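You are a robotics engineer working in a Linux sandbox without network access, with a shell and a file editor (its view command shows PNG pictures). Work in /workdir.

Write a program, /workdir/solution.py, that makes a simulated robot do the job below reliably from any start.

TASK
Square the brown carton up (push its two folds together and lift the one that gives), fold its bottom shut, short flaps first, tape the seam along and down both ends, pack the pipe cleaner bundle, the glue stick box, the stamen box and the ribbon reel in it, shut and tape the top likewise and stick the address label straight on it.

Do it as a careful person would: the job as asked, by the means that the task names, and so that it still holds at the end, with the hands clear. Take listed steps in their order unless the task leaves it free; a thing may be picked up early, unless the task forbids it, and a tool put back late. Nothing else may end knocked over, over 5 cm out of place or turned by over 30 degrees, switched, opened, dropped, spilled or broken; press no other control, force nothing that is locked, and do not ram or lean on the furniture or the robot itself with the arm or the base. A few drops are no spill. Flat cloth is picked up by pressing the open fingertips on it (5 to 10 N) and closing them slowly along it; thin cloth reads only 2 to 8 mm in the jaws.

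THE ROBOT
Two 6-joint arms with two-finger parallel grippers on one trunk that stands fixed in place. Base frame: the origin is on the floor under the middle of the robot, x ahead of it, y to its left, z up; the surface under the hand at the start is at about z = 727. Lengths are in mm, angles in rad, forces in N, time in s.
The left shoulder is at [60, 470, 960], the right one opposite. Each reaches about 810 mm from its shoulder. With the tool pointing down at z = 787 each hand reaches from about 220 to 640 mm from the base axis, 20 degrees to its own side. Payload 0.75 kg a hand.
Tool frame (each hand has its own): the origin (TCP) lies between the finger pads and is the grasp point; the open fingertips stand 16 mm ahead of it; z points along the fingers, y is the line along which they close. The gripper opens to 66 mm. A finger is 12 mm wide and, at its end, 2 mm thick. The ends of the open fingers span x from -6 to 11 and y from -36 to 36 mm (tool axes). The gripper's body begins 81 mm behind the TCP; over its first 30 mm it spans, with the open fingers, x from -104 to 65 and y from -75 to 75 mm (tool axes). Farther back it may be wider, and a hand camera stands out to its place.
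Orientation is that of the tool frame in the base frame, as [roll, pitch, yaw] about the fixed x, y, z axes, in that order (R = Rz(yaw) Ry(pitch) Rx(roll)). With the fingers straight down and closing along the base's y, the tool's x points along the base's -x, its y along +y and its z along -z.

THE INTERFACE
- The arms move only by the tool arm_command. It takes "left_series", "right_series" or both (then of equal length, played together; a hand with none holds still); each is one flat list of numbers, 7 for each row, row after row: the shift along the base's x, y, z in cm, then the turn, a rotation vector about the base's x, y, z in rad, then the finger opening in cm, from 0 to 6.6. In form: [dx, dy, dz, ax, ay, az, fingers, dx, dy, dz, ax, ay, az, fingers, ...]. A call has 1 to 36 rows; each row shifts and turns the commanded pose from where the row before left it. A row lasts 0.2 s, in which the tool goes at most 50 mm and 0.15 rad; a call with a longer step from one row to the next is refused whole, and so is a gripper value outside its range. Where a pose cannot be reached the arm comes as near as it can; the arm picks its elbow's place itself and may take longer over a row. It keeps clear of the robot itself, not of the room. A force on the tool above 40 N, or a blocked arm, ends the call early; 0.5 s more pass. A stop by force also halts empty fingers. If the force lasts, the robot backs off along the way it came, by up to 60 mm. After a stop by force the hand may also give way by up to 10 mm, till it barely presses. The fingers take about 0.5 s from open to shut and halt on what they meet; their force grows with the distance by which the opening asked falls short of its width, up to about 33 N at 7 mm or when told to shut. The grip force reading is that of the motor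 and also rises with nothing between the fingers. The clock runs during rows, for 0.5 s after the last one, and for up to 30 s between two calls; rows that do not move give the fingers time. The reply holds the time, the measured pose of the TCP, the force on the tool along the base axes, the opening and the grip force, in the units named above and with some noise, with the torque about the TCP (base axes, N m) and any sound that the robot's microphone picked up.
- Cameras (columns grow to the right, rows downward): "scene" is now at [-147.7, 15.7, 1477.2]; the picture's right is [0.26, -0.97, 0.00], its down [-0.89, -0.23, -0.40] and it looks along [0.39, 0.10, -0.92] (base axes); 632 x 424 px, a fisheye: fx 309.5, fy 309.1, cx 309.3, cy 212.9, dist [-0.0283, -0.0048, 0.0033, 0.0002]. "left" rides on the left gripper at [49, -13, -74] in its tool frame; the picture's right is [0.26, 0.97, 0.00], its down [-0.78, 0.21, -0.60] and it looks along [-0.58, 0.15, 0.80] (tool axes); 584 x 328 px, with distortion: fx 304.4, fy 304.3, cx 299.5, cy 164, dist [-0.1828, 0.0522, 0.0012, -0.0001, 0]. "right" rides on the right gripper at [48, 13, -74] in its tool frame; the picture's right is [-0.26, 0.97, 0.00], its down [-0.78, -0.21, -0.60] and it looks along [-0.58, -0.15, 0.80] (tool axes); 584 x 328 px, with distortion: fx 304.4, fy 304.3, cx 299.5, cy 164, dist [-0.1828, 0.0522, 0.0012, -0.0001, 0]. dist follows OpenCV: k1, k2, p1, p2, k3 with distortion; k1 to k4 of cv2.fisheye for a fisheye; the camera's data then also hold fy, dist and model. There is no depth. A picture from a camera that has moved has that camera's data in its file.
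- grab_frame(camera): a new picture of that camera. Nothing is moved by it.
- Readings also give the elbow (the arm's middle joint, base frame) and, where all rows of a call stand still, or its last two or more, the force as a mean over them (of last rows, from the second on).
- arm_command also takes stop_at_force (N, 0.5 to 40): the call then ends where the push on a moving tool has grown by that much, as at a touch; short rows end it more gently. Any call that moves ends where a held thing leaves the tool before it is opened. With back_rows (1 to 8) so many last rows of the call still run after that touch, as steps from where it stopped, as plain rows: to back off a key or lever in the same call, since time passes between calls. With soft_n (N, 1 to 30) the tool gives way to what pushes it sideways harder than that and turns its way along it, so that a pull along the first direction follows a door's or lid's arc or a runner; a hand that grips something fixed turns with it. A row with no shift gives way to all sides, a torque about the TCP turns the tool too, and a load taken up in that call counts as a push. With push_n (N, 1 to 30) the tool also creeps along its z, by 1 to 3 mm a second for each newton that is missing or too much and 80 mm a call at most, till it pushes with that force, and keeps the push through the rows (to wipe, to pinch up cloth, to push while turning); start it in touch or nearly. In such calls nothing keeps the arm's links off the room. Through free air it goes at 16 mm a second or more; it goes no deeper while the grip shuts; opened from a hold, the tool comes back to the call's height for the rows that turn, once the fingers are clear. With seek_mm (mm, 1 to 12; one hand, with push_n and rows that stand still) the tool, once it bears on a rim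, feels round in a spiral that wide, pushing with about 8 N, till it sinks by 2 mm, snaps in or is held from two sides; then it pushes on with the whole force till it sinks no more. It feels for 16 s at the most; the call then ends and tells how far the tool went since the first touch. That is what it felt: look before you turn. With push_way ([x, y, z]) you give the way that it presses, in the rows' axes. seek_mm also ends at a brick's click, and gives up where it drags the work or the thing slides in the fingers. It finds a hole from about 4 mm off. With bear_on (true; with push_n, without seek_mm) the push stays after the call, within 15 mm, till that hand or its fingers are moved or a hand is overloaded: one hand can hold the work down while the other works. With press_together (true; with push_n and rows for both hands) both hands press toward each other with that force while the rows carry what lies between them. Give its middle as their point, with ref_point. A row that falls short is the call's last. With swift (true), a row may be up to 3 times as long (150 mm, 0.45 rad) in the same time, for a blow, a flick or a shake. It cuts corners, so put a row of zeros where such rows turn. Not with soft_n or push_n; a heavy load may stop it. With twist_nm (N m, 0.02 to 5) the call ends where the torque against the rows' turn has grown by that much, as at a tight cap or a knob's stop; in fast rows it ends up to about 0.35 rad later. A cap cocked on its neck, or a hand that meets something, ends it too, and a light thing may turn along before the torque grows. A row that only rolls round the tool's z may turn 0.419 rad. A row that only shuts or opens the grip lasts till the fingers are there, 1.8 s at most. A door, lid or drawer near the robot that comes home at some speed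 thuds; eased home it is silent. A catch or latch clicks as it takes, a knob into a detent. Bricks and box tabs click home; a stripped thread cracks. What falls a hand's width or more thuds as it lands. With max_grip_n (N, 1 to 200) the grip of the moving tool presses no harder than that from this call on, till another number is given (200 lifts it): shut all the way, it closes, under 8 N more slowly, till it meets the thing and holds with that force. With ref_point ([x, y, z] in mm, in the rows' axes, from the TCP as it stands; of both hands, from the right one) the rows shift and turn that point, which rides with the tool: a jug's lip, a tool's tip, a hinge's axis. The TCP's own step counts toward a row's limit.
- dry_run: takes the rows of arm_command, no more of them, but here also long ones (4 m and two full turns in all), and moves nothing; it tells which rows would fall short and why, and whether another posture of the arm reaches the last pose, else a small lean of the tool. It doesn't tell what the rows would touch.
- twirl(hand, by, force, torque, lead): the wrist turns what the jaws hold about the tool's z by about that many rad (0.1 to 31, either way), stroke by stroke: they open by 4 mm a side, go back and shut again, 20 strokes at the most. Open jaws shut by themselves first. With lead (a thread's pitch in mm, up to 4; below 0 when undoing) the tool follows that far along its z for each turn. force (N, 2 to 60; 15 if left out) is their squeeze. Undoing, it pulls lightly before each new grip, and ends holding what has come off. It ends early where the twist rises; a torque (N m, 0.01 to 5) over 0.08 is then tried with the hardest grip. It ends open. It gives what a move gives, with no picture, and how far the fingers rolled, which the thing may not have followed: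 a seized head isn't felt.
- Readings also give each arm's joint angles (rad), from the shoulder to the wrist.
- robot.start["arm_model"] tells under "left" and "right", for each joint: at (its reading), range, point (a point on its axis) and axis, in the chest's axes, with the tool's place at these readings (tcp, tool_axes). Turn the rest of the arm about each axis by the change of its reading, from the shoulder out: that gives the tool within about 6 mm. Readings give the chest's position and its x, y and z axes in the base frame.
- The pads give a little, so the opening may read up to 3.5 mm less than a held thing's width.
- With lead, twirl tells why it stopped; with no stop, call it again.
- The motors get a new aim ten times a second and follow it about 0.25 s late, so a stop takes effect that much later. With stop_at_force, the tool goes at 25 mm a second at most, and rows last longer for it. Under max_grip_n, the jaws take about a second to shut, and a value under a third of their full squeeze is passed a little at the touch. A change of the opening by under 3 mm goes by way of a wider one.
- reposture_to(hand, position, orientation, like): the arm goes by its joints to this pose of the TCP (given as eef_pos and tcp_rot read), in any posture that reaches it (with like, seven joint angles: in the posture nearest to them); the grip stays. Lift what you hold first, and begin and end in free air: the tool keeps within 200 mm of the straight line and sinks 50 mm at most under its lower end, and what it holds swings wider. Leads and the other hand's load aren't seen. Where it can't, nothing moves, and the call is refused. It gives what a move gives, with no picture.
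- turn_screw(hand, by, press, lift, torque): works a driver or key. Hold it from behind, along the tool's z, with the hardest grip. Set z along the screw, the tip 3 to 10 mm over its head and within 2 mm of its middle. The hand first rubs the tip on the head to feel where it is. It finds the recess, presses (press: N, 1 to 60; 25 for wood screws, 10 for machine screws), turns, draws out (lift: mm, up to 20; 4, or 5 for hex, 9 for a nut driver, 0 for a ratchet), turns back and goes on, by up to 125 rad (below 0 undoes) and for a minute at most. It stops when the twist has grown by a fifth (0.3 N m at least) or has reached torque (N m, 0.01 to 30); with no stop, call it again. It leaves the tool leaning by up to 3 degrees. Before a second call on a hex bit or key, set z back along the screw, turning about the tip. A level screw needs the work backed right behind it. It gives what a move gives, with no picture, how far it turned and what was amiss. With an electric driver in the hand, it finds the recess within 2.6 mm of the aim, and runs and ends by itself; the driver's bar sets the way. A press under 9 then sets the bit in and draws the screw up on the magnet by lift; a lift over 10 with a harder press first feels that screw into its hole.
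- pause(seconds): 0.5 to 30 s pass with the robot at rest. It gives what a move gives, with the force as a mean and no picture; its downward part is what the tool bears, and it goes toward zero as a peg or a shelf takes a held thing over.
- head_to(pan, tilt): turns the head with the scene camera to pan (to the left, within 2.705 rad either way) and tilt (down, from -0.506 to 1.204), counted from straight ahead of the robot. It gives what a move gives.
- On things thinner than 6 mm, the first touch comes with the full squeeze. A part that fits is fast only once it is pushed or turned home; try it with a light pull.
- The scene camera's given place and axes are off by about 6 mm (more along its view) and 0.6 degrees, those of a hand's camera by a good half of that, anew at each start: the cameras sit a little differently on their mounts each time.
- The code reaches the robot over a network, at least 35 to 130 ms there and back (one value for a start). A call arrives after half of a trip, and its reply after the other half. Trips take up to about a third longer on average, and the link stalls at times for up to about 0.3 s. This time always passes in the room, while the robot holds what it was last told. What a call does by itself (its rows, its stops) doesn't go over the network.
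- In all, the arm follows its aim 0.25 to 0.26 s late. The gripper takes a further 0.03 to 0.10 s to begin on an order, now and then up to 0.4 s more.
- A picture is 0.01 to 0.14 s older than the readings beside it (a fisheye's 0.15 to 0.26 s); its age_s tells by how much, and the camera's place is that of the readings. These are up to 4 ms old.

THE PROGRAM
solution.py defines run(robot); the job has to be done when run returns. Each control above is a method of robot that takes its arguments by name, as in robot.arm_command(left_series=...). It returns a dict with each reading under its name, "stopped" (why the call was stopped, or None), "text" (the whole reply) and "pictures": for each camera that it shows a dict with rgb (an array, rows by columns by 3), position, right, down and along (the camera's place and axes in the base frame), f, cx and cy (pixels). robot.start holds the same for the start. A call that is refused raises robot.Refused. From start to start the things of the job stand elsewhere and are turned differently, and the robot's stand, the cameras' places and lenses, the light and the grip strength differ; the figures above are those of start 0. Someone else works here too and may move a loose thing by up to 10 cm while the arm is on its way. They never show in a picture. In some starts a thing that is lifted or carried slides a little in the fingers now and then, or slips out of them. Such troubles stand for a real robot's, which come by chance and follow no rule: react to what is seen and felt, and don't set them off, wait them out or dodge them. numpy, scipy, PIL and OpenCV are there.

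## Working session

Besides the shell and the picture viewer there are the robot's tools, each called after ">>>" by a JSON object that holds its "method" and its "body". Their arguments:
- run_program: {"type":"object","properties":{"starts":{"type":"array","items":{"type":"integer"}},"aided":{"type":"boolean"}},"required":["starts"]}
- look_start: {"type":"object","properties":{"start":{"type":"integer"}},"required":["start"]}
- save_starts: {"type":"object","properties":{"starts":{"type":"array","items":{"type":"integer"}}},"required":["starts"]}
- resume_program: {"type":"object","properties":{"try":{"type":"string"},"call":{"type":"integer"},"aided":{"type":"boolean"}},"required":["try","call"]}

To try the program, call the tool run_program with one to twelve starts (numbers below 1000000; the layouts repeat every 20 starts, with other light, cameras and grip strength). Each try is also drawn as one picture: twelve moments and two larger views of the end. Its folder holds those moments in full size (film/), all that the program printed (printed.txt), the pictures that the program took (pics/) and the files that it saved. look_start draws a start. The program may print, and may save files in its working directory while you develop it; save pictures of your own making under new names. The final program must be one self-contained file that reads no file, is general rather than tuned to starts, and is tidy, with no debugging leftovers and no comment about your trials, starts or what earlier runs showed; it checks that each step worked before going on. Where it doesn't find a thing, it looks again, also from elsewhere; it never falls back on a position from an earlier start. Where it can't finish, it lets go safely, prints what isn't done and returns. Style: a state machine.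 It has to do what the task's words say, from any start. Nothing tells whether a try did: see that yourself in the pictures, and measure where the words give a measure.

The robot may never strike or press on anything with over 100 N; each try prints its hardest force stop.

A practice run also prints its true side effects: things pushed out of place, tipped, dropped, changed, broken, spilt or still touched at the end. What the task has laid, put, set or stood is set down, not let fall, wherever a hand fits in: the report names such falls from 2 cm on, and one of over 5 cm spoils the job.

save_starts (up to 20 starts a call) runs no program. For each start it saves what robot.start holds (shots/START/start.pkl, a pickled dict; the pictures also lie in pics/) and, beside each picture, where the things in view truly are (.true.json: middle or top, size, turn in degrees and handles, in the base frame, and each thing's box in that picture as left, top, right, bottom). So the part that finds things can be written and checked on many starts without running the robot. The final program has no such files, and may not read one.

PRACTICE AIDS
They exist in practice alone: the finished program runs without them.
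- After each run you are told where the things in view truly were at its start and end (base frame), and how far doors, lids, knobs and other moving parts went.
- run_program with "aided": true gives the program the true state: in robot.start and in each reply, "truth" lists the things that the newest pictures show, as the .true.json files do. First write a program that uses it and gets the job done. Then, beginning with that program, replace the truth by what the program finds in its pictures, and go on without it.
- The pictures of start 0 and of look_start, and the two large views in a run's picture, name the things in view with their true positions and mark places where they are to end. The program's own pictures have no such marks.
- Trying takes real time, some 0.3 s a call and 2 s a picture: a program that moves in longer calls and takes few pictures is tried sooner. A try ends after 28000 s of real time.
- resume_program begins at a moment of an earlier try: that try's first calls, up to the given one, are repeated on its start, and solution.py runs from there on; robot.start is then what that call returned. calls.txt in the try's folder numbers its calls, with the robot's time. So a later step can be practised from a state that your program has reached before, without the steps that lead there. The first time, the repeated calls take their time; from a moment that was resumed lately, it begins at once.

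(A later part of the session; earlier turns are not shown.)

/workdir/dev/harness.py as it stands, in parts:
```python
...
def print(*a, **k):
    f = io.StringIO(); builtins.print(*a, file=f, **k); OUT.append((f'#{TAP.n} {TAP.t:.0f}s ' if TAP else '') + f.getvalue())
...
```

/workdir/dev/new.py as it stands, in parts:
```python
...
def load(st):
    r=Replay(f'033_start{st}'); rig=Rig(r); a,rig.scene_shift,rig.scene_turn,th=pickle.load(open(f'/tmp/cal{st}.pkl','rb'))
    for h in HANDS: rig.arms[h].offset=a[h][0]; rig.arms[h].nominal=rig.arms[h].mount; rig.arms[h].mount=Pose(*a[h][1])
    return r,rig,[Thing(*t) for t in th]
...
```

```bash
cd /workdir/dev; cat src/35_carton.py src/40_bench.py src/45_items.py
```

```text
# -------------------------------------------------------- the carton, set up

HALF_WIDTH, HALF_LENGTH, CARD, FLAP = 76.7, 107.0, 3.5, 75.5
# Each wall's outward direction, its distance from the middle, half its width and half its height.
WALLS = {"near": (-X, HALF_WIDTH, HALF_LENGTH, 51), "far": (X, HALF_WIDTH, HALF_LENGTH, 51),
         "left": (Y, HALF_LENGTH, HALF_WIDTH, 47), "right": (-Y, HALF_LENGTH, HALF_WIDTH, 47)}
LONG_FLAP = {"left": "near", "right": "far"}           # the one that each hand works


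class Carton:
    """The squared carton, on its open flaps (stilts) or on its shut bottom. Its frame
    has y along the seam and its origin level with the upper long flaps' hinges.
    flaps holds the upper flaps' angles from upright, inward."""

    def __init__(self, place, stilts, flaps=()):
        self.place, self.stilts = vec(*place), stilts
        self.flaps = dict.fromkeys(WALLS, 0.0) | dict(flaps)
        self.score = 0.0

    @property
    def R(self):
        return rz(self.place[2])

    @property
    def top(self):
        return at_height(self.place, MAT + 102 + (FLAP if self.stilts else CARD / 2))

    @property
    def middle(self):
        return self.top - 51 * Z

    def at(self, x, y, z):
        return self.top + self.R @ vec(x, y, z)

    def on_flap(self, name, angle, radius, off=0, y=0):
        """The point at a radius from a flap's hinge and off mm outside it, at an angle."""
        out, distance, _, height = WALLS[name]
        return self.at(*out * (distance - radius * sin(angle) + off * cos(angle)) + Y * y
                       + Z * (height - 51 + radius * cos(angle) + off * sin(angle)))

    def blocks(self):
        spread = FLAP * sin(max(0, -min(self.flaps.values())))
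        return [Block(self.place, (HALF_WIDTH + CARD + wider, HALF_LENGTH + CARD),
                      self.top[2] + CARD + FLAP * max(cos(self.flaps[name]) for name in names))
                for wider, names in ((0, HANDS), (spread, LONG_FLAP.values()))]

    def panels(self):
        """The upper flaps and then the sides below them, each as a corner and two edges."""
        upper, rest = [], []
        for name, (out, distance, width, height) in WALLS.items():
            across, angle = np.cross(Z, out), self.flaps[name]
            hinge = out * (distance + 1) + Z * (height - 51)
            upper.append((hinge - across * (width - 2), across * 2 * (width - 2),
                          FLAP * (Z * cos(angle) - out * sin(angle))))
            rest.append((hinge - across * width, across * 2 * width, Z * (MAT - self.top[2] - hinge[2])))
        return np.array(upper + rest)

    def lines(self, eye):
        """Points on the panels' edges that an eye sees, in the carton's frame, with each
        edge's direction and the direction into its panel."""
        panels, found = self.panels(), []
        for (corner, a, b), angle in itertools.zip_longest(panels, self.flaps.values(), fillvalue=0):
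            sides = [(corner + b, a, -b), (corner, b, a), (corner + a, b, -a)]
            if abs(angle) > 25:
                sides.append((corner, a, b))
            for start, way, inward in sides:
                shares = np.arange(4, norm(way), 8)[:, None] / norm(way)
                found.append(np.broadcast_arrays(start + shares * way, unit(way), unit(inward)))
        points, ways, inward = np.hstack(found)
        rays = (eye - self.top) @ self.R - points
        rays /= np.linalg.norm(rays, axis=1, keepdims=True)
        seen = np.ones(len(points), bool)
        for corner, a, b in panels:
            normal = np.cross(a, b)
            ahead = (corner - points) @ normal / (rays @ normal + 1e-9)
            hit = points + ahead[:, None] * rays - corner
            seen &= ~((ahead > 4) & (abs(hit @ a / (a @ a) - 0.5) < 0.5)
                      & (abs(hit @ b / (b @ b) - 0.5) < 0.5))
        return points[seen], ways[seen], inward[seen]

    def match(self, camera, places, stride=1):
        """For each place, how well each point of the carton's edges agrees with the picture."""
        points, ways, inward = (some[::stride] for some in self.lines(camera.p))
        turns = Rotation.from_euler("z", places[:, 2:], degrees=True).as_matrix().transpose(0, 2, 1)
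        tops = np.column_stack([places[:, :2], np.full(len(places), self.top[2])])[:, None]
        pixels, onward, inside = (camera.project(tops + some @ turns)
                                  for some in (points, points + ways, points + 8 * inward))
        along = onward - pixels
        along /= np.linalg.norm(along, axis=-1, keepdims=True)
        slopes = sample(camera.slopes, pixels)
        contrast = np.linalg.norm(slopes[..., :2] * along[..., 1:] - slopes[..., 2:] * along[..., :1],
                                  axis=-1)
        foreign = sample(camera.colour("slate pale blue"), inside)
        return (contrast / (contrast + 5) - 0.3 - 0.5 * foreign) * sample(camera.clear, pixels)

    def fit(self, camera, spread=20, turn=8, swing=20):
        """Settle the place and the flaps' angles on a picture."""
        for spread, turn, swing, step in ((spread, turn, swing, 4), (4, 2, min(swing, 8), 1),
                                          (1, 0.5, 0, 0.5)):
            shifts = np.arange(-spread, spread + 0.1, step)
            places = self.place + lattice(shifts, shifts, np.arange(-turn, turn + 0.1, step / 2))
            scores = np.concatenate([self.match(camera, some, 1 + spread // 30).sum(1)
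                                     for some in np.array_split(places, len(places) // 1500 + 1)])
            self.place = places[scores.argmax()]
            for name, angle in self.flaps.items():
                tried = {}
                for self.flaps[name] in angle + np.arange(-swing, swing + 0.1, 2):
                    tried[self.flaps[name]] = self.match(camera, self.place[None]).sum()
                self.flaps[name] = max(tried, key=lambda a: tried[a] - abs(a - angle) / 50)
        agreement = self.match(camera, self.place[None])
        self.score = agreement.sum() / max(np.count_nonzero(agreement), 80)
        return self


CREASE = vec(0, -30, 0)                      # the flat carton's crease on the mat, from its middle
FOLD_RADIUS = {"left": 210, "right": 150}    # from that crease to each fold


class Tube(Carton):
    """The carton on its side, opened by an angle. Its place is that of the flat carton."""

    def __init__(self, place, angle):
        super().__init__(place, False)
        self.flaps, self.angle = {}, angle
        self.across = Y * FOLD_RADIUS["left"]
        self.upward = vec(0, -cos(angle), sin(angle)) * FOLD_RADIUS["right"]

    @property
    def top(self):
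        return at_height(self.place, MAT + CARD)

    @property
    def middle(self):
        return self.at(*CREASE + (self.across + self.upward) / 2)

    def blocks(self):
        return [Block(at_height(self.middle, self.place[2]),
                      (51 + FLAP, HALF_LENGTH + CARD + abs(self.upward[1]) / 2),
                      MAT + 3 * CARD + self.upward[2])]

    def panels(self):
        ways = (self.across, self.upward, -self.across, -self.upward)
        return np.array([(CREASE + end - way + CARD * np.cross(unit(way), X), way, X * side * (depth + FLAP))
                         for end, way, depth in zip(np.cumsum(ways, axis=0), ways, (51, 47) * 2)
                         for side in (1, -1)])


# ---------------------------------------------------------------- the bench

ITEMS = ("pipe cleaner bundle", "glue stick box", "stamen box", "ribbon reel")
HEAD_POSES = ((-0.2, 0.9), (-0.5, 0.85), (0.15, 0.95))
PARKED = {hand: Pose(vec(225, 530 * SIDE[hand], 1050), aim(0, 90), OPEN) for hand in HANDS}
OVERVIEWS = ({"left": (330, 60), "right": (470, -570)}, {"left": (460, 260), "right": (350, -220)})
# Where things are looked for (middle, spread, yaws), and the score that counts as found.
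Search = namedtuple("Search", "middle spread yaws needed")
SEARCHES = {"mat": Search((400, -230), (130, 220), (-3, 3), 0.05),
            "flat carton": Search((420, -260), (160, 210), (-56, 56), 0.35),
            "tape gun": Search((480, -560), (200, 200), (-50, 70), 0.48),
            "label": Search((520, 110), (160, 260), (-45, 45), 0.5),
            **dict.fromkeys(ITEMS, Search((420, -100), (240, 520), None, 0.5))}


class Bench:
    """Where things are on the table, and moves that keep clear of them."""

    def __init__(self, rig):
        self.rig = rig
        self.things = {}
        self.carton = None

    def floor_at(self, point):
        mat = self.things.get("mat")
        return MAT if mat and gap(at_height(point, TABLE)[None], mat.blocks()) < 0 else TABLE

    def blocks(self, *ignored):
        mat = self.things.get("mat")
        found = [Block(ZERO, PLATFORM[-1, :2] + 5, PLATFORM[-1, 2] + 3)]
        if mat:                                    # the leaflet leans back behind the mat
            found += [Block(mat.place + X * x, (50, 260), top) for x, top in ((280, 830), (350, 990))]
        if self.carton and "carton" not in ignored:
            found += self.carton.blocks()
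        return found + [block for name, thing in self.things.items()
                        if name not in (*ignored, "mat") for block in thing.blocks()]

    def fly(self, targets, *ignored, bend=1):
        """Bring hands to their poses, high enough over everything on the way."""
        targets = {hand: self.rig.arms[hand].leaned(target) for hand, target in targets.items()}
        blocks, ups, overs = self.blocks(*ignored), {}, {}
        for hand, target in targets.items():
            arm = self.rig.arms[hand]
            for level in np.arange(TABLE + 35, 1020, 25):
                ups[hand], overs[hand] = (arm.raised(pose, level) for pose in (arm.goal, target))
                if all(gap(arm.points(pose), blocks) > 10
                       for pose in arm.swing(ups[hand], overs[hand], 20, bend)):
                    break
        if any(norm(ups[hand].p - self.rig.arms[hand].goal.p) > 1 for hand in targets):
            self.rig.move(ups, step=25)
        self.rig.travel(overs, bend)
        if any(norm(overs[hand].p - targets[hand].p) > 1 for hand in targets):
            self.rig.move(targets, step=25, trim=True)

    def park(self, *hands):
        away = {hand: PARKED[hand] for hand in hands or HANDS
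                if norm(self.rig.arms[hand].goal.p - PARKED[hand].p) > 30
                and not self.rig.arms[hand].loaded}
        if away:
            self.fly(away)

    def turn_head(self, pan, tilt):
        self.rig.take(self.rig.robot.head_to(pan=pan, tilt=tilt))

    def view_from(self, hand, point, distance):
        """A pose from which a hand's camera looks down on a point."""
        arm = self.rig.arms[hand]
        for pitch, roll in ((55, 155), (45, 155), (70, 90), (80, 0)):
            pose = reach(point, aim(heading_of(point - arm.shoulder), pitch, roll), OPEN,
                         arm.mount.p + distance * arm.mount.R[:, 2])
            if arm.can_reach(pose):
                return pose
        raise OutOfReach(f"the {hand} camera cannot look at {point.round()}")

    def viewpoints(self):
        """Pictures of the table, from one place after another."""
        self.park()
        yield [self.rig.picture("scene")]
        free = [hand for hand, arm in self.rig.arms.items() if not arm.loaded]
        for points in OVERVIEWS:
            self.fly({hand: self.view_from(hand, vec(*points[hand], TABLE), 400) for hand in free})
            yield [self.rig.picture(hand) for hand in free]
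        self.park()
        for pose in HEAD_POSES[1:]:
            self.turn_head(*pose)
            camera = self.rig.picture("scene")
            self.turn_head(*HEAD_POSES[0])
            yield [camera]

    def spot(self, name, cameras, search=None):
        """Find a thing in pictures and note its place. False if it isn't there."""
        search = search or SEARCHES[name]
        rivals = [block for other, thing in self.things.items() if name in ITEMS
                  and other not in (name, "mat", "flat carton") for block in thing.blocks()]
        thing = find(name, cameras, *search[:3], rivals)
        if name in ITEMS and self.floor_at(thing.p) != thing.floor:
            thing.floor = MAT
            refine(thing, cameras)
        if thing.score > search.needed:
            self.things[name] = thing
        return thing.score > search.needed

    def look_for(self, *names):
        """Find things anew. Gives the first picture taken for it."""
        cameras = []
        for more in self.viewpoints():
            cameras += more
            names = [name for name in names if not self.spot(name, cameras)]
            if not names:
                return cameras[0]
        raise Trouble("cannot find the " + " or the ".join(names))

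    def see_flat(self, camera):
        """Settle the flat carton's place by its edges, as its colour is much like the table's."""
        flat = self.things["flat carton"]
        guesses = (flat.place, find(flat.name, [camera], *SEARCHES[flat.name][:3]).place)
        tube = max((Tube(place, 2).fit(camera, 32, 12, 0) for place in guesses), key=lambda tube: tube.score)
        if tube.score < 0.2:
            raise Trouble("cannot find the flat carton")
        flat.place = tube.place
        return flat.place

    def see_tube(self):
        """Settle the place of the carton on its side, and how far it is opened."""
        camera, place = self.rig.picture("scene"), self.carton.place

        def best(place, angles, spread, turn):
            return max((Tube(place, angle).fit(camera, spread, turn, 0) for angle in angles),
                       key=lambda tube: tube.score)

        for angles, spread, turn in ((range(66, 100, 8), 36, 8), (range(5, 105, 5), 36, 14),
                                     (range(66, 100, 8), 112, 20)):
            tube = best(place, angles, spread, turn)
            tube = best(tube.place, range(tube.angle - 10, tube.angle + 11, 2), 16, 2)
            if tube.score > 0.36:
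                break
        if tube.score < 0.27:
            raise Trouble("the carton does not look as it should")
        self.carton = tube

    def see_taped(self):
        """Whether the carton's upper flaps lie shut with tape along the seam and down its end."""
        camera = self.rig.picture("scene")
        shut = Carton(self.carton.place, self.carton.stilts, dict.fromkeys(WALLS, 90)).fit(camera, 28, 10, 0)
        seam = shut.top + lattice((-5, 5), range(-95, 96, 10), (CARD / 2,)) @ shut.R.T
        tail = shut.top + lattice((-5, 5), (HALF_LENGTH + CARD / 2,), range(-40, -9, 6)) @ shut.R.T
        taped = [sample(camera.colour("orange"), camera.project(part)).mean() for part in (seam, tail)]
        if taped[0] > 0.3:
            self.carton = shut
        return min(taped) > 0.8

    def see_carton(self, swing=0):
        """Settle the carton's place, and its flaps within swing, on a new picture."""
        camera = self.rig.picture("scene")
        for spread, turn in ((32, 10), (112, 30)):
            carton = copy.deepcopy(self.carton).fit(camera, spread, turn, swing)
            if carton.score > 0.27:
                self.carton = carton
                return camera
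        raise Trouble("the carton does not look as it should")


# ------------------------------------------------------------ loose things

GRIP_DEPTH = 13
# Sideways leans, the jaws' play and the share off the middle, from the plain grip to the cramped one.
GRIP_STYLES = (((0,), 24, 0), ((0,), 12, 0), ((-13, 13), 24, 0), ((-13, 13), 12, 0), ((0, -13, 13), 12, 0.4))
Grasp = namedtuple("Grasp", "hand pose")
# Each item's place in the carton, and how the hand stands there to fit between the flaps.
Slot = namedtuple("Slot", "x y headings pitch lean")
SLOTS = dict(zip(ITEMS, (Slot(0, -56, (0, 180), 86, -18), Slot(0, 55, (0, 180), 86, 18),
                         Slot(-33, 0, (180,), 78, 0), Slot(33, 0, (0,), 78, 0))))


def grip_pose(item, turn, pitch, lean, play, back):
    """Open jaws across the top of an item, back of its middle by a share of its overlength."""
    length, width, height = item.size
    frame = rz(item.yaw + turn)
    tip = vec(back * (width - length), 0, max(height - GRIP_DEPTH + 6 * cos(pitch), 5 + abs(lean) / 3))
    return reach(item.p + frame @ tip, frame @ rx(lean) @ aim(0, pitch), min(OPEN, width + play))


def hover(pose):
    return shifted(pose, pose.R @ (20, 0, -75))


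class Handler:
    """Picks items up and sets them down."""

    def __init__(self, bench):
        self.bench, self.rig = bench, bench.rig
        self.taken_at = None

    def grasps(self, item, extra=(), hands=HANDS, pitches=(90, 70, 52, 39, 33), margin=0):
        """The ways to grip an item that leave room round the hand, the best first."""
        blocks = self.bench.blocks(item.name, *["carton"] * bool(extra)) + list(extra)
        for leans, play, back in GRIP_STYLES:
            found = []
            for pitch, hand, lean, turn in itertools.product(pitches, hands, leans,
                                                             range(0, 360, item.shape.period or 15)):
                arm, pose = self.rig.arms[hand], grip_pose(item, turn, pitch, lean, play, back)
                if arm.can_reach(pose, hover(pose), stretch=LONGEST - 2 * margin):
                    room = gap(np.vstack([arm.points(pose), hand_points(hover(pose))]), blocks)
                    if room > 3 + margin:
                        merit = min(room, 12) + pitch / 10 - abs(arm.inverse(pose)[5])
                        found.append((merit, Grasp(hand, pose)))
            yield from (grasp for _, grasp in sorted(found, key=lambda entry: -entry[0]))

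    def pick(self, name, grasp):
        """Look at an item from close by and grip it. Gives the item and the hand's pose."""
        hand, planned = grasp.hand, self.bench.things[name]
        self.bench.park(*(other for other in HANDS if other != hand))
        self.bench.fly({hand: hover(grasp.pose)})
        close_by = Search(planned.p[:2], 14, (planned.yaw - 8, planned.yaw + 8), 0.4)
        if not self.bench.spot(name, [self.rig.picture(hand)], close_by):
            raise Trouble(f"the {name} is no longer where it was")
        item = self.bench.things[name]
        if not item.shape.period:
            item.place[2] = planned.yaw
        pose = carried(grasp.pose, planned, item)
        self.rig.move({hand: shifted(pose, -30 * pose.R[:, 2])}, trim=True)
        self.rig.move({hand: pose}, step=10)
        self.rig.move({hand: pose._replace(grip=0)}, hold=6, max_grip_n=18)
        if self.rig.width(hand) < 12:
            raise Trouble(f"the fingers missed the {name}")
        del self.bench.things[name]
        self.rig.arms[hand].carry((item.footprint() - pose.p) @ pose.R, 0.5)
        self.taken_at = pose._replace(grip=0)
        covered = PLATFORM[-1, 0] + 16 - item.footprint()[:, 0].min()
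        if covered > 0:                            # draw it out from under the platform
            self.rig.move({hand: [shifted(pose, (x, 0, 14), 0) for x in (0, covered)]}, step=8)
        return item, self.taken_at

    def put(self, hand, pose):
        """Lower what a hand holds till it is borne, and let go of it."""
        self.rig.lower(hand, shifted(pose, -1.5 * Z))
        self.rig.release(hand, 9)

    def put_back(self, hand):
        self.bench.fly({hand: shifted(self.taken_at, Z * 35)})
        self.put(hand, self.taken_at)

    def free_places(self, item, camera, zones):
        """Places for an item on bare table or mat and outside the zones, the nearest first."""
        blocks = self.bench.blocks(item.name) + list(zones)
        bare = camera.colour("brown orange slate")
        mat = self.bench.things["mat"].blocks()
        places = lattice(range(250, 580, 15), range(-560, 330, 15), (0, 90, 45, -45))
        for place in sorted(places, key=lambda place: norm(place[:2] - item.p[:2]) + abs(place[2]) / 3):
            there = Thing(item.name, place, self.bench.floor_at(place))
            if gap(there.footprint(), blocks) > 22:
                around = np.vstack([there.footprint(margin) for margin in (-10, 10, 28)])
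                unknown = around[gaps(around, blocks + item.blocks() + mat) > 28]
                if not len(unknown) or sample(bare, camera.project(unknown)).mean() > 0.97:
                    yield there

    def shift(self, name, camera, zones, suits):
        """Move an item to the nearest free place that suits. False if there is no way to."""
        item = self.bench.things[name]
        grasps = list(self.grasps(item))
        for there in filter(suits, self.free_places(item, camera, zones) if grasps else ()):
            for grasp, turn in itertools.product(grasps, range(0, 360, item.shape.period or 45)):
                goal = Thing(name, there.place + Z * turn, there.floor)
                end = carried(grasp.pose, item, goal)
                if (abs(wrap(goal.yaw - item.yaw)) <= 90 and self.rig.arms[grasp.hand].can_reach(end)
                        and gap(self.rig.arms[grasp.hand].points(end), self.bench.blocks(name)) > 8):
                    item, pose = self.pick(name, grasp)
                    end = carried(pose, item, goal)
                    self.bench.fly({grasp.hand: shifted(end, Z * 35)})
                    self.put(grasp.hand, end)
                    self.bench.things[name] = goal
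                    self.rig.back_off(grasp.hand, 50)
                    return True
        return False

    def packing_grasps(self, item, margin=0):
        return self.grasps(item, (), ("right",), (SLOTS[item.name].pitch,), margin)

    def stowed(self, item, pose):
        """The pose in which a hand that grips an item like this sets it down in its slot."""
        slot, carton = SLOTS[item.name], self.bench.carton
        turn, lean = heading_of(pose.R[:, 1]) - 90 - item.yaw, math.degrees(math.asin(pose.R[2, 1]))
        tilt, heading = min(((slot.lean - lean * cos(heading), heading) for heading in slot.headings),
                            key=lambda way: round(abs(way[0])))
        floor = MAT + CARD * (2 if slot.y else 1) + item.size[1] / 2 * abs(sin(tilt))
        return carried(pose, item, Pose(at_height(carton.at(slot.x, slot.y, 0), floor),
                                        carton.R @ rx(tilt) @ rz(heading - turn)))

    def pack(self, name, grasp):
        end = self.stowed(*self.pick(name, grasp))
        above = shifted(end, Z * 190)
        self.bench.fly({"right": above})
        self.rig.move({"right": shifted(end, Z * 125)}, step=20, trim=True)
        self.put("right", end)
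        self.rig.move({"right": above._replace(grip=None)}, step=22)

    def see_packed(self, names):
        """Those of the items that show in their slots."""
        carton = self.bench.carton
        self.bench.fly({"right": self.bench.view_from("right", at_height(carton.top, MAT), 330)})
        camera, seen = self.rig.picture("right"), []
        for name in names:
            slot, part = SLOTS[name], SHAPES[name].parts[0]
            around = lattice(range(-24, 25, 4), range(-24, 25, 4), (part.high - 98,)) + (slot.x, slot.y, 0)
            if sample(camera.colour(part.colours), camera.project(carton.top + around @ carton.R.T)).mean() > 0.15:
                seen.append(name)
        return seen
```

```bash
cd /workdir/dev; cat bld x_job.py x_fine.py tr.py rl.py st.py pr mk; ls ../runs | tail -12
```

```text
#!/usr/bin/env python3
# bld [stop=STATE] [from=RUN:STATE[:k]] [extra files]
import sys,glob,pickle,zlib,base64
D='/workdir/dev/'; s=''.join(open(f).read() for f in sorted(glob.glob(D+'src/*.py')))
if 'final' not in sys.argv:
    s+=''.join(open(D+f).read() for f in ['harness.py','truth.py','x_job.py']+[a for a in sys.argv[1:] if a.endswith('.py')])
for a in sys.argv[1:]:
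    if a.startswith(('fails=','tmax=','roll=')): s+='\n'+a.upper()+'\n'
    if a.startswith('stop='): s+=f'\nSTOP={a[5:]!r}\n'
    if a.startswith('from='):
        run,state,*k=a[5:].split(':'); d=sorted(glob.glob(f'/workdir/runs/{run}'))[0]
        n,_,blob=[m for m in pickle.load(open(d+'/marks.pkl','rb')) if m[1]==state][int(k[0]) if k else 0]
        s+=f'\nN0={n}\nBLOB={base64.b64encode(zlib.compress(blob))!r}\n'; print('resume',d.split('/')[-1],n)
open('/workdir/solution.py','w').write(s)
def carton_line(T):
    o=[]
    for n,t in T.items():
        if n.startswith('brown carton') and 'now' in t and t['n']>=TAP.n-1 and ('flap' in n and abs(t['now'])>1.5 or 'wall' in n and 'back' not in n): o.append(''.join(w[0] for w in n.split()[2:])+f"={t['now']:.0f}")
    return ' '.join(sorted(o))
def fresh(): return {n:t for n,t in TAP.T.items() if t['n']>=TAP.n-1}
def watch(cls,name,after=None,before=None):
    f=getattr(cls,name)
    def g(self,*a,**k):
        if before: before(self,*a,**k)
        r=None
        try: r=f(self,*a,**k); return r
        finally:
            if after:
                try: after(self,r,*a,**k)
                except Exception as e: 
                    if TAP.T: print('watch',name,repr(e))
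    setattr(cls,name,g)
def snap(job):
    rig=job.rig; keep=rig.robot,rig.reply; rig.robot=rig.reply=None
    def plain(v):
        if isinstance(v,(Job,Rig,Arm,Bench,Thing,Carton)): return ('obj',type(v).__name__,{k:plain(x) for k,x in v.__dict__.items() if not(k in('rig','bench') and not isinstance(v,Job)) and not hasattr(x,'bench')})
        if isinstance(v,tuple) and hasattr(v,'_fields'): return ('nt',type(v).__name__,[plain(x) for x in v])
        if type(v) is dict: return {k:plain(x) for k,x in v.items()}
        if type(v) is list: return [plain(x) for x in v]
        return v
    d=plain(job); d[2]['_sub']={k:{a:plain(b) for a,b in x.__dict__.items() if a not in('rig','bench')} for k,x in job.__dict__.items() if hasattr(x,'bench')}
    rig.robot,rig.reply=keep; TAP.marks.append((TAP.n,job.state,pickle.dumps(d)))
def restore(tap,blob):
    def live(v):
        if isinstance(v,tuple) and v[:1]==('obj',): o=object.__new__(globals()[v[1]]); o.__dict__.update({k:live(x) for k,x in v[2].items()}); return o
        if isinstance(v,tuple) and v[:1]==('nt',): return globals()[v[1]](*map(live,v[2]))
        if type(v) is dict: return {k:live(x) for k,x in v.items()}
        if type(v) is list: return [live(x) for x in v]
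        return v
    old=live(pickle.loads(blob)); old.rig.robot=tap; old.rig.take(tap.start if 'left_eef_pos' in tap.start else tap.pause(seconds=.5))
    keep=Rig; globals()['Rig']=lambda r:old.rig; job=Job(tap); globals()['Rig']=keep
    job.bench.__dict__.update(old.__dict__.pop('bench').__dict__)
    for t in job.bench.things.values(): t.shape=SHAPES[t.name]
    for k,d in old.__dict__.pop('_sub').items(): getattr(job,k).__dict__.update(d)
    job.__dict__.update(old.__dict__); return job
F0=[0]
class Halt(BaseException): pass
def main(tap):
    states=[n for n,f in Job.__dict__.items() if callable(f) and f.__code__.co_argcount==1 and n not in('run','let_go','report','see_carton') and n[0]!='_']
    def enter(job,*a):
        snap(job)
        if job.state==globals().get('STOP') or sum(job.failures.values())>=globals().get('FAILS',99)+F0[0] or TAP.t>globals().get('TMAX',2500): raise Halt
    for n in states: watch(Job,n,lambda job,r,n=n:print('==',n,'->',r,carton_line(TAP.T)),enter)
    def spotted(b,r,name,cams,search=None):
        e=perr(TAP.T,b.things[name]) if r and TAP.T else ZERO
        if not r or search or abs(e).max()>(7 if TAP.n>45 else 25): print('  spot',name,r,len(cams),*([e,round(b.things[name].score,2)] if r else []))
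    watch(Bench,'spot',spotted)
    def fitted(c,r,*a,**k):
        if not isinstance(c,Tube): print('  fit',c.place,'err',c.place-true_box(fresh()),round(c.score,2),[int(a) for a in c.flaps.values()])
    watch(Carton,'fit',fitted)
    watch(Bench,'see_tube',lambda b,r:print('  tube',b.carton.place,b.carton.angle,round(b.carton.score,2)))
    watch(Bench,'see_flat',lambda b,r,c:print('  flat',r,'err',r-true_place(TAP.T,'flat carton')))
    watch(Folder,'drag',lambda f,r,place,side,shift:print('  drag',place,side,shift[:2],'plan',dragged(place,side,shift),'got',true_place(TAP.T,'flat carton') if TAP.T else ''))
    watch(Handler,'pick',lambda h,r,name,g:print('  pick',name,g.hand,g.pose.p,h.rig.width(g.hand)))
    watch(Handler,'put',lambda h,r,hand,pose:print('  put',pose.p))
    def rolled(rig,r,paths,**k):
        if 'right' in paths and sys._getframe(2).f_code.co_name in('roll','see_roller') and rig.arms['right'].loaded:
            c=job.bench.carton; own,true=((p-c.at(0,0,CARD/2))@c.R for p in true_gun(job.taper))
            print('  roller',own,'true',true,'miss',rig.miss('right')@c.R,'F',(vec(*rig.reply['right_contact_force'])@c.R).round(),'box',true_box(fresh())-c.place)
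    if globals().get('ROLL'): watch(Rig,'move',rolled)
    watch(Taper,'see_roller',lambda t,r:print('  grip',t.grip.p-GUN_GRIP.p,np.degrees(rotvec(t.grip.R@GUN_GRIP.R.T))[1].round(1)))
    def packed(h,r,names):
        c=h.bench.carton
        print('  packed',r,*[(n[:4],(vec(*t['centre'])-at_height(c.top,MAT))@c.R,round(t['yaw']-c.place[2]),t['tilt']) for n,t in fresh().items() if n in ITEMS and norm(vec(*t['centre'])-c.middle)<130])
    watch(Handler,'see_packed',packed)
    watch(Labeller,'see_label',lambda l,r:print('  label',r,{k:v for k,v in TAP.T.get('address label',{}).items() if k in('centre','yaw','tilt','foot_top_z')},l.bench.carton.place))
    if 'extra' in globals(): extra()
    job=restore(tap,zlib.decompress(base64.b64decode(BLOB))) if 'BLOB' in globals() else Job(tap)
    F0[0]=sum(job.failures.values())
    try: job.run()
    except Halt: pass
def true_gun(taper):
    t=TAP.T.get('blue tape gun'); P=taper.rig.arms['right'].pose(); G=P.R@taper.grip.R.T; own=P.p-G@taper.grip.p
    if not t or t['n']<TAP.n: return own,own*np.nan
    c,h=np.array(t['centre']),np.array(t['handles'][0]); G=rotmat(np.cross(G@unit([93,17.7,0]),unit(c-h)))@G
    return own,(c+h)/2-G@vec(-187.5,41.15,0)
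def extra():
    take=Rig.take
    def t(rig,r):
        take(rig,r)
        if sys._getframe(1).f_code.co_name=='move' and rig.arms['left'].goal.p[2]<990 and any(norm(a.push) for a in rig.arms.values()):
            rig.robot.grab_frame(camera='scene'); T=fresh(); c=T.get('brown carton'); l=T.get('brown carton left wall')
            L,R=((a.pose().p+16*a.pose().R[:,2]) for a in rig.arms.values())
            print('L',L[1:],'R',R[1:],'lw',l and l['now'],'Lfold',l and l['pivot'][1:],'tilt',c and c['tilt'],c and c['centre'][1:])
    Rig.take=t
import sys
exec(open('/workdir/dev/new.py').read())
def calrig(r):
    marks=pickle.load(open(r.dir+'/marks.pkl','rb')); d=pickle.loads(marks[-1][2])[2]['rig'][2]
    rig=object.__new__(Rig); rig.robot=r; rig.heard=[]; rig.arms={}
    rig.scene_shift,rig.scene_turn=d['scene_shift'],d['scene_turn']
    for h in HANDS:
        a=d['arms'][h][2]; A=Arm(h,a['shoulder']); A.offset=a['offset']; A.mount=Pose(*a['mount'][2][:2]); rig.arms[h]=A
    return rig
if __name__=='__main__':
    r=Replay(sys.argv[1]); rig=calrig(r)
    for e in r.log:
        if int(sys.argv[2])<=e['n']<=int(sys.argv[3]) and 'left_eef_pos' in e and e['call']!='grab_frame':
            rig.take(e); T={t['name']:t for t in e.get('truth',[])}
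            s=f"{e['n']:3d} {e['t']:4.0f}"
            for h in HANDS:
                P=rig.arms[h].pose(); s+=f" {h[0].upper()}{(P.p+16*P.R[:,2]).round(1)} F{np.round(e[h+'_contact_force']).astype(int)} w{e[h+'_grip_width']:.0f}".replace('  ',' ').replace('[ ','[')
            for n,t in T.items():
                if n=='brown carton' or n=='brown carton inside' and 'brown carton' not in T: s+=f" C{np.round(t.get('centre',t.get('top'))).astype(int)} y{t['yaw']+90:.0f} t{t.get('tilt',0):.0f}"
                if n.startswith('brown carton') and 'now' in t and ('flap' in n and abs(t['now'])>2 or 'left wall' in n or 'right wall' in n and 'brown carton left wall' not in T): s+=' '+''.join(w[0] for w in n.split()[2:])+f"={t['now']:.0f}"
            print(s)
# rl.py RUN n0 n1: true roller against the true carton
exec(open('/workdir/dev/new.py').read())
r=Replay(sys.argv[1]); last=ZERO
for e in r.log:
    T={t['name']:t for t in e.get('truth',[])}; g=T.get('blue tape gun')
    if g and e['call']=='arm_command' and 'right_series' in e['kw'] and int(sys.argv[2])<=e['n']<=int(sys.argv[3]):
        b=true_box(T); h,s,_=gun_skew(T); z=rz(b[2]+180+h)@vec(cos(s),0,sin(s)); c,H=vec(*g['centre']),vec(*g['handles'][0]); d=unit(c-H)
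        if abs(d[2])>.9: z=rz(g['yaw']-90)@vec(cos(s),0,sin(s)) if 0 else z
        G=np.column_stack([d,np.cross(z,d),z])@rz(-heading_of([93,17.7])); top=906.2 if max(t['pivot'][2] for n,t in T.items() if n.endswith('flap'))>870 else 832.5
        p=((c+H)/2-G@vec(-187.5,41.15,0)-at_height(b,top))@rz(b[2])
        print(e['n'],p.round().astype(int),'lean',round(math.degrees(math.acos(-G[2,0]))),'yaw',round(h),'slope',s,'w',e['right_grip_width'],b.round().astype(int),*[l[6:] for l in e['text'].split('\n') if l.startswith('heard')])
exec(open('/workdir/dev/tr.py').read().split('if __name__')[0])
exec(open('/workdir/dev/x_job.py').read().split('F0=[0]')[0])
def job_at(run,state,k=0):
    r=Replay(run); n,_,blob=[m for m in pickle.load(open(r.dir+'/marks.pkl','rb')) if m[1]==state][k]
    r.start=[e for e in r.log if e['n']<=n and 'left_eef_pos' in e][-1]; return r,restore(r,blob),n
#!/bin/bash
d=$(ls -dt /workdir/runs/* | head -1); [ -n "$1" ] && d=$(ls -d /workdir/runs/$1* | head -1)
cat $d/out.txt $d/printed.txt 2>/dev/null | grep -v '^ *\.\?$' | cut -c1-${2:-260}
#!/bin/bash
cd /workdir/dev; export OMP_NUM_THREADS=1; python3 mock3.py "$@" > /tmp/m1 2>&1; sed -E 's/ (drag-?1\[[^]]*\]|[a-z]{4})>(\[[^]]*\]|None)/./g; s/calls=[0-9]* pics=[0-9]* cpu=[0-9]*//' /tmp/m1 | cut -c1-250
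040_start3
040_start5
040_start7
040_start9
041_start16
042_start16
043_start12
043_start16
043_start3
043_start5
043_start7
043_start9
```

```bash
cd /workdir/dev; for s in 7 5 16; do ./pr 043_start$s 150 | grep -n -E "== (check_square|stand_up|square|check_standing)|tube" | head -8; python3 - <<E
import pickle,glob
print([(m[0],m[1]) for m in pickle.load(open('/workdir/runs/043_start$s/marks.pkl','rb')) if m[1] in ('stand_up','check_standing')])
E
done
```

```text
19:#85 183s == square -> check_square lw=89
20:#88 188s   tube [ 365.  -304.7    3. ] 88 0.44
21:#88 188s == check_square -> stand_up lw=89
23:#92 205s   tube [ 366.  -308.2    3.5] 90 0.44
24:#103 233s == stand_up -> check_standing lw=69
27:#105 239s == check_standing -> fold_short_flaps lw=69 rw=69
[(88, 'stand_up'), (103, 'check_standing')]
10:#62 138s == square -> check_square lw=80
11:#65 143s   tube [ 421.1 -225.1   -0.9] 80 0.47
12:#65 143s == check_square -> stand_up lw=80
13:#69 157s   tube [ 420.6 -225.1   -0.9] 80 0.46
14:#80 186s == stand_up -> check_standing btf=2 ftf=5 lw=93
17:#82 192s == check_standing -> None btf=2 lw=91
19:#89 205s   tube [ 309.  -303.   -12.2] 90 0.47
20:#89 205s == check_square -> stand_up btf=2 lw=91
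[(65, 'stand_up'), (80, 'check_standing'), (89, 'stand_up'), (104, 'check_standing')]
7:#53 111s == square -> check_square lw=84
8:#56 116s   tube [ 431.7 -187.    -8.1] 84 0.46
9:#56 116s == check_square -> stand_up lw=84
11:#60 131s   tube [ 431.7 -187.    -8.1] 84 0.46
12:#71 159s == stand_up -> check_standing lw=90
14:#73 165s == check_standing -> fold_short_flaps lw=90 rw=90
[(56, 'stand_up'), (71, 'check_standing')]
```

```bash
cd /workdir/dev; python3 tr.py 043_start7 94 103; echo; python3 tr.py 043_start5 71 80; echo;  python3 tr.py 043_start16 62 71
```

```text
 94  214 L[359.1 -122.7 831.5] F[-3 7 3] w0 R[369.9 -341.1 832.4] F[2 -2 -3] w66 C[ 364 -231  729] y4 t0 lw=89
 95  216 L[359.7 -123.9 831.7] F[-5 18 6] w0 R[370.1 -340.4 832.5] F[2 -15 -2] w66 C[ 364 -232  729] y4 t0 lw=90
 96  218 L[359.6 -121.8 922. ] F[0 13 -5] w0 R[368.9 -338.4 937.2] F[5 -14 -3] w66 C[ 364 -230  826] y3 t4 lw=86
 97  221 L[356.7 -91.5 928. ] F[5 6 -2] w0 R[368.7 -308.3 935.9] F[3 -14 -4] w66 C[ 362 -200  828] y4 t2 lw=88
 98  222 L[357.4 -90.4 928.1] F[2 6 -3] w0 R[367.9 -307.4 936.6] F[3 -11 -4] w66 C[ 362 -199  829] y4 t2 lw=88
 99  227 L[361.2 -98.8 907.9] F[-3 5 0] w0 R[387.6 -299.9 903.4] F[-3 -2 0] w66 C[ 337 -183  852] y27 t44 lw=59
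100  228 L[360.5 -101.5 867.5] F[2 -1 2] w0 R[383.4 -293.8 859.7] F[1 0 1] w66 C[ 370 -233  853] y58 t90 lw=69
101  230 L[359. -101.4 856. ] F[1 0 2] w0 R[383.3 -292.9 850.1] F[0 0 2] w66 C[ 370 -233  853] y58 t90 lw=69
102  231 L[377.4 -88.7 850.7] F[0 0 1] w0 R[391.4 -309.9 844.9] F[-2 0 1] w66 C[ 370 -233  853] y58 t90 lw=69
103  233 L[376.1 -42.1 861.9] F[4 -5 -3] w0 R[397.4 -357.3 860.1] F[0 0 -3] w66 C[ 370 -233  853] y58 t90 lw=69

 71  166 L[430.5 -51.7 830.4] F[-5 6 3] w0 R[423.7 -273.5 833.3] F[0 -2 1] w66 C[ 423 -149  729] y-1 t0 lw=84
 72  168 L[430.6 -52.9 829.9] F[-3 16 2] w0 R[422.1 -269.9 833.7] F[1 -12  3] w66 C[ 423 -160  729] y-1 t0 lw=90
 73  170 L[429.9 -52.2 926.1] F[1 13 -4] w0 R[420.3 -269.1 933.4] F[0 -13 -4] w66 C[ 419 -159  827] y-1 t1 lw=89
 74  173 L[365.5 -87.1 929. ] F[6 6 -2] w0 R[365.1 -304.7 935.4] F[3 -11 -3] w66 C[ 361 -195  829] y1 t1 lw=90
 75  174 L[364.2 -87.7 929.2] F[5 3 -3] w0 R[363.9 -305.  935.5] F[1 -9 -4] w66 C[ 359 -195  829] y1 t1 lw=90
 76  179 L[368.2 -97.6 907.4] F[0 2 0] w0 R[385.4 -300.1 902.6] F[-3 -2 0] w66 C[ 323 -214  811] y-14 t29 lw=116
 77  181 L[366.1 -98.3 864.5] F[-2 6 1] w0 R[388.3 -295.2 867.1] F[1 -1 10] w66 C[ 328 -236  773] y-12 t19 lw=126 btf=2 ftf=6
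 78  182 L[368.3 -96.6 854.3] F[0 4 2] w0 R[387.7 -287.6 860.8] F[2 2 15] w66 C[ 326 -239  775] y-11 t20 lw=131 ftf=6
 79  184 L[380. -88.3 848. ] F[0 2 0] w0 R[390.3 -288.1 860.1] F[0 9 18] w66 C[ 330 -234  768] y-12 t18 lw=127 ftf=6
 80  186 L[376.5 -43. 861.9] F[4 -5 -2] w0 R[400.8 -357.4 870.2] F[1 1 5] w66 C[ 327 -232  733] y-13 t5 lw=93 ftf=5

 62  140 L[461.5 -10. 830.7] F[-4 5 2] w0 R[428.6 -229.2 833.3] F[-4 -2 3] w66 C[ 437 -110  729] y-6 t0 lw=86
 63  142 L[462.9 -9.1 829.9] F[-2 18 2] w0 R[429.1 -227.7 833.5] F[-3 -12  6] w66 C[ 438 -114  729] y-7 t0 lw=88
 64  144 L[461.  -9.5 926.9] F[3 12 -4] w0 R[427. -225.9 934.8] F[1 -12 -4] w66 C[ 436 -117  827] y-7 t1 lw=88
 65  147 L[362.4 -42. 928.1] F[6 8 -3] w0 R[365.9 -260.6 935.3] F[4 -12 -3] w66 C[ 357 -152  828] y3 t1 lw=89
 66  148 L[362. -42. 928.1] F[4 6 -2] w0 R[364.8 -260.7 936.1] F[3 -9 -4] w66 C[ 356 -152  829] y3 t1 lw=89
 67  153 L[377.8 -44.1 906.2] F[0 10 1] w0 R[391.3 -268.8 901.3] F[-4 -10 -1] w66 C[ 276 -160  898] y3 t86 lw=91
 68  154 L[375.1 -42.6 861.2] F[0 9 0] w0 R[393.9 -266.5 861.4] F[2 -11  5] w66 C[ 276 -157  854] y4 t85 lw=89
 69  156 L[376. -42.8 849.5] F[-2 13 4] w0 R[394.4 -266.8 851. ] F[1 -12  7] w66 C[ 276 -157  853] y4 t90 lw=89 ftf=2
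 70  157 L[376.9 -42.4 847.4] F[-1 2 1] w0 R[393.8 -267.  846.3] F[0 0 2] w66 C[ 277 -157  853] y4 t90 lw=90
 71  159 L[375.2  2.7 862. ] F[3 -5 -3] w0 R[395.1 -312.7 860.4] F[-1 1 -3] w66 C[ 277 -157  853] y4 t90 lw=90
```

```bash
cd /workdir/runs; ls 042_start16 042_start16/film 043_start7/film; head -3 042_start16/calls.txt; sed -n 96,101p 043_start7/calls.txt; cat ../dev/harness.py
```

```text
042_start16:
calls.txt
film
film.png
log.pkl
marks.pkl
out.txt
pics
printed.txt
solution.py

042_start16/film:
00_68s.png
01_79s.png
02_85s.png
03_92s.png
04_101s.png
05_107s.png
06_121s.png
07_137s.png
08_149s.png
09_155s.png
10_161s.png
11_173s.png

043_start7/film:
00_0s.png
01_24s.png
02_55s.png
03_67s.png
04_90s.png
05_118s.png
06_136s.png
07_171s.png
08_205s.png
09_239s.png
10_281s.png
11_308s.png
1 1.4 s head_to
2 4.5 s arm_command
3 4.5 s grab_frame
96 218.4 s arm_command
97 220.6 s arm_command
98 221.6 s arm_command
99 227.0 s arm_command
100 228.4 s arm_command
101 229.8 s arm_command


# ---- dev harness
import sys, pickle, builtins, io, time, base64, zlib, traceback
np.set_printoptions(precision=1, suppress=True, linewidth=200)
OUT = []
TAP = None
def print(*a, **k):
    f = io.StringIO(); builtins.print(*a, file=f, **k); OUT.append((f'#{TAP.n} {TAP.t:.0f}s ' if TAP else '') + f.getvalue())
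class Tap:
    def __init__(s, robot, n=0):
        s.r = robot; s.start = robot.start; s.Refused = robot.Refused; s.n = n; s.log = []; s.T = {}; s.t = 0; s.marks = []
        s.note('start', {}, robot.start)
    def note(s, name, kw, r):
        s.t = r.get('t', s.t)
        for t in r.get('truth', []): s.T[t['name']] = dict(t, n=s.n)
        e = {k: v for k, v in r.items() if k != 'pictures'}
        e.update(n=s.n, call=name, kw=kw, pics={c: {k: v for k, v in P.items() if k != 'rgb'} for c, P in (r.get('pictures') or {}).items()})
        s.log.append(e)
        extra = [l for l in r.get('text', '').split('\n') if l.startswith('heard')]
        if name == 'arm_command' and (extra or r['stopped']): print('  TEXT', extra, r['stopped'] or '')
    def __getattr__(s, name):
        def call(**kw):
            r = getattr(s.r, name)(**kw); s.n += 1; s.note(name, kw, r); return r
        return call
def run(robot):
    global TAP
    TAP = Tap(robot, globals().get('N0', 0))
    try: main(TAP)
    except Exception: print(traceback.format_exc()[-1500:])
    finally:
        pickle.dump(TAP.log, open('log.pkl', 'wb')); pickle.dump(TAP.marks, open('marks.pkl', 'wb')); open('out.txt', 'w').write(''.join(OUT))
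```

```bash
cd /workdir/dev; cat > raw.py <<'E'
# raw.py RUN:n0:n1 ... : solution that replays logged calls (picked by start time)
import sys,pickle
D={}
for a in sys.argv[1:]:
    run,n0,n1=a.split(':'); log=pickle.load(open(f'/workdir/runs/{run}/log.pkl','rb'))
    t=[e['t'] for e in log if e['n']<=int(n0) and 't' in e][-1]
    D[t]=[(e['call'],e['kw']) for e in log if int(n0)<e['n']<=int(n1)]
open('/workdir/solution.py','w').write(f'''D={D!r}
def run(robot):
    for c,kw in D[min(D,key=lambda t:abs(t-robot.start['t']))]:
        r=getattr(robot,c)(**kw)
''')
E
python3 raw.py 043_start7:98:99 043_start5:75:76
```

```text
(no output)
```

>>> {"method": "resume_program", "body": {"try": "043_start5", "call": 75, "aided": true}}

```text
start 5: the program ran to its end; ended at 179 s after 1 calls; force stops 0; side effects: post carton right is still touched; post carton left is still touched; picture: runs/044_start5/film.png
truly, at the start (base frame, mm): pipe cleaner bundle middle [311.0, -17.0, 737.0], turned 3.0 degrees; brown carton inside top [433.0, -229.0, 805.0], turned -96.0 degrees; glue stick box middle [344.0, 49.0, 734.0], turned 3.0 degrees; stamen box middle [272.0, 124.0, 739.0], turned 80.0 degrees; ribbon reel middle [424.0, 126.0, 737.0], turned 148.0 degrees; address label middle [553.0, 54.0, 800.0], turned -88.0 degrees; brown carton left bottom flap middle [396.0, -195.0, 735.0], turned to 0.0 degrees (shut 90.0, open 0.0); brown carton front bottom flap middle [389.0, -224.0, 729.0], turned to 0.0 degrees (shut 90.0, open 0.0); brown carton left wall middle [480.0, -204.0, 735.0], turned to 2.0 degrees (shut 90.0, open 0.0); brown carton back bottom flap middle [372.0, -373.0, 738.0], turned to 0.0 degrees (shut 90.0, open 0.0);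 brown carton back wall middle [461.0, -383.0, 738.0], turned to 178.0 degrees (shut 90.0, open 0.0); brown carton left top flap middle [565.0, -213.0, 735.0], turned to 0.0 degrees (shut 90.0, open 0.0); brown carton front top flap middle [565.0, -243.0, 729.0], turned to 0.0 degrees (shut 90.0, open 0.0); brown carton back top flap middle [549.0, -392.0, 738.0], turned to 0.0 degrees (shut 90.0, open 0.0); label feeder middle [591.0, 55.0, 762.0], turned -88.0 degrees; hamper tray middle [366.0, 340.0, 740.0], turned -90.0 degrees
truly, at the end (base frame, mm): brown carton middle [330.0, -214.0, 801.0], turned -103.0 degrees; pipe cleaner bundle middle [311.0, -17.0, 737.0], turned 3.0 degrees; brown carton inside top [315.0, -228.0, 887.0], turned -103.0 degrees; glue stick box middle [344.0, 49.0, 734.0], turned 3.0 degrees; stamen box middle [272.0, 124.0, 739.0], turned 80.0 degrees; ribbon reel middle [424.0, 126.0, 737.0], turned 148.0 degrees; address label middle [553.0, 54.0, 800.0], turned -88.0 degrees; brown carton left bottom flap middle [304.0, -89.0, 923.0], turned to 0.0 degrees (shut 90.0, open 0.0); brown carton right wall middle [338.0, -305.0, 851.0], turned to 114.2 degrees (shut 90.0, open 0.0); brown carton right top flap middle [416.0, -316.0, 819.0], turned to 0.0 degrees (shut 90.0, open 0.0); brown carton left top flap middle [461.0, -111.0, 860.0], turned to 0.0 degrees (shut 90.0, open 0.0); brown carton back wall middle [390.0, -191.0, 941.0], turned to 65.8 degrees (shut 90.0, open 0.0); brown carton right bottom flap middle [259.0, -294.0, 882.0], turned to 0.0 degrees (shut 90.0, open 0.0); brown carton back bottom flap middle [308.0, -180.0, 974.0], turned to 0.0 degrees (shut 90.0, open 0.0); brown carton back top flap middle [472.0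, -203.0, 907.0], turned to 0.0 degrees (shut 90.0, open 0.0); brown carton front top flap middle [412.0, -225.0, 768.0], turned to 0.5 degrees (shut 90.0, open 0.0)
truly, parts that move: brown carton left bottom flap turns from 90 (shut) to 0 (open) degrees: 0 at the start, 0 to 0 on the way, 0 at the end; brown carton front bottom flap turns from 90 (shut) to 0 (open) degrees: 0 at the start, 0 to 0.1 on the way, 0.1 at the end; brown carton left wall turns from 90 (shut) to 0 (open) degrees: 2 at the start, 2 to 135 on the way, 110.8 at the end; brown carton back bottom flap turns from 90 (shut) to 0 (open) degrees: 0 at the start, 0 to 0 on the way, 0 at the end; brown carton back wall turns from 90 (shut) to 0 (open) degrees: 178 at the start, 45 to 178 on the way, 65.8 at the end; brown carton left top flap turns from 90 (shut) to 0 (open) degrees: 0 at the start, 0 to 0 on the way, 0 at the end; brown carton front top flap turns from 90 (shut) to 0 (open) degrees: 0 at the start, 0 to 0.5 on the way, 0.5 at the end; brown carton back top flap turns from 90 (shut) to 0 (open) degrees: 0 at the start, 0 to 0 on the way, 0 at the end
```

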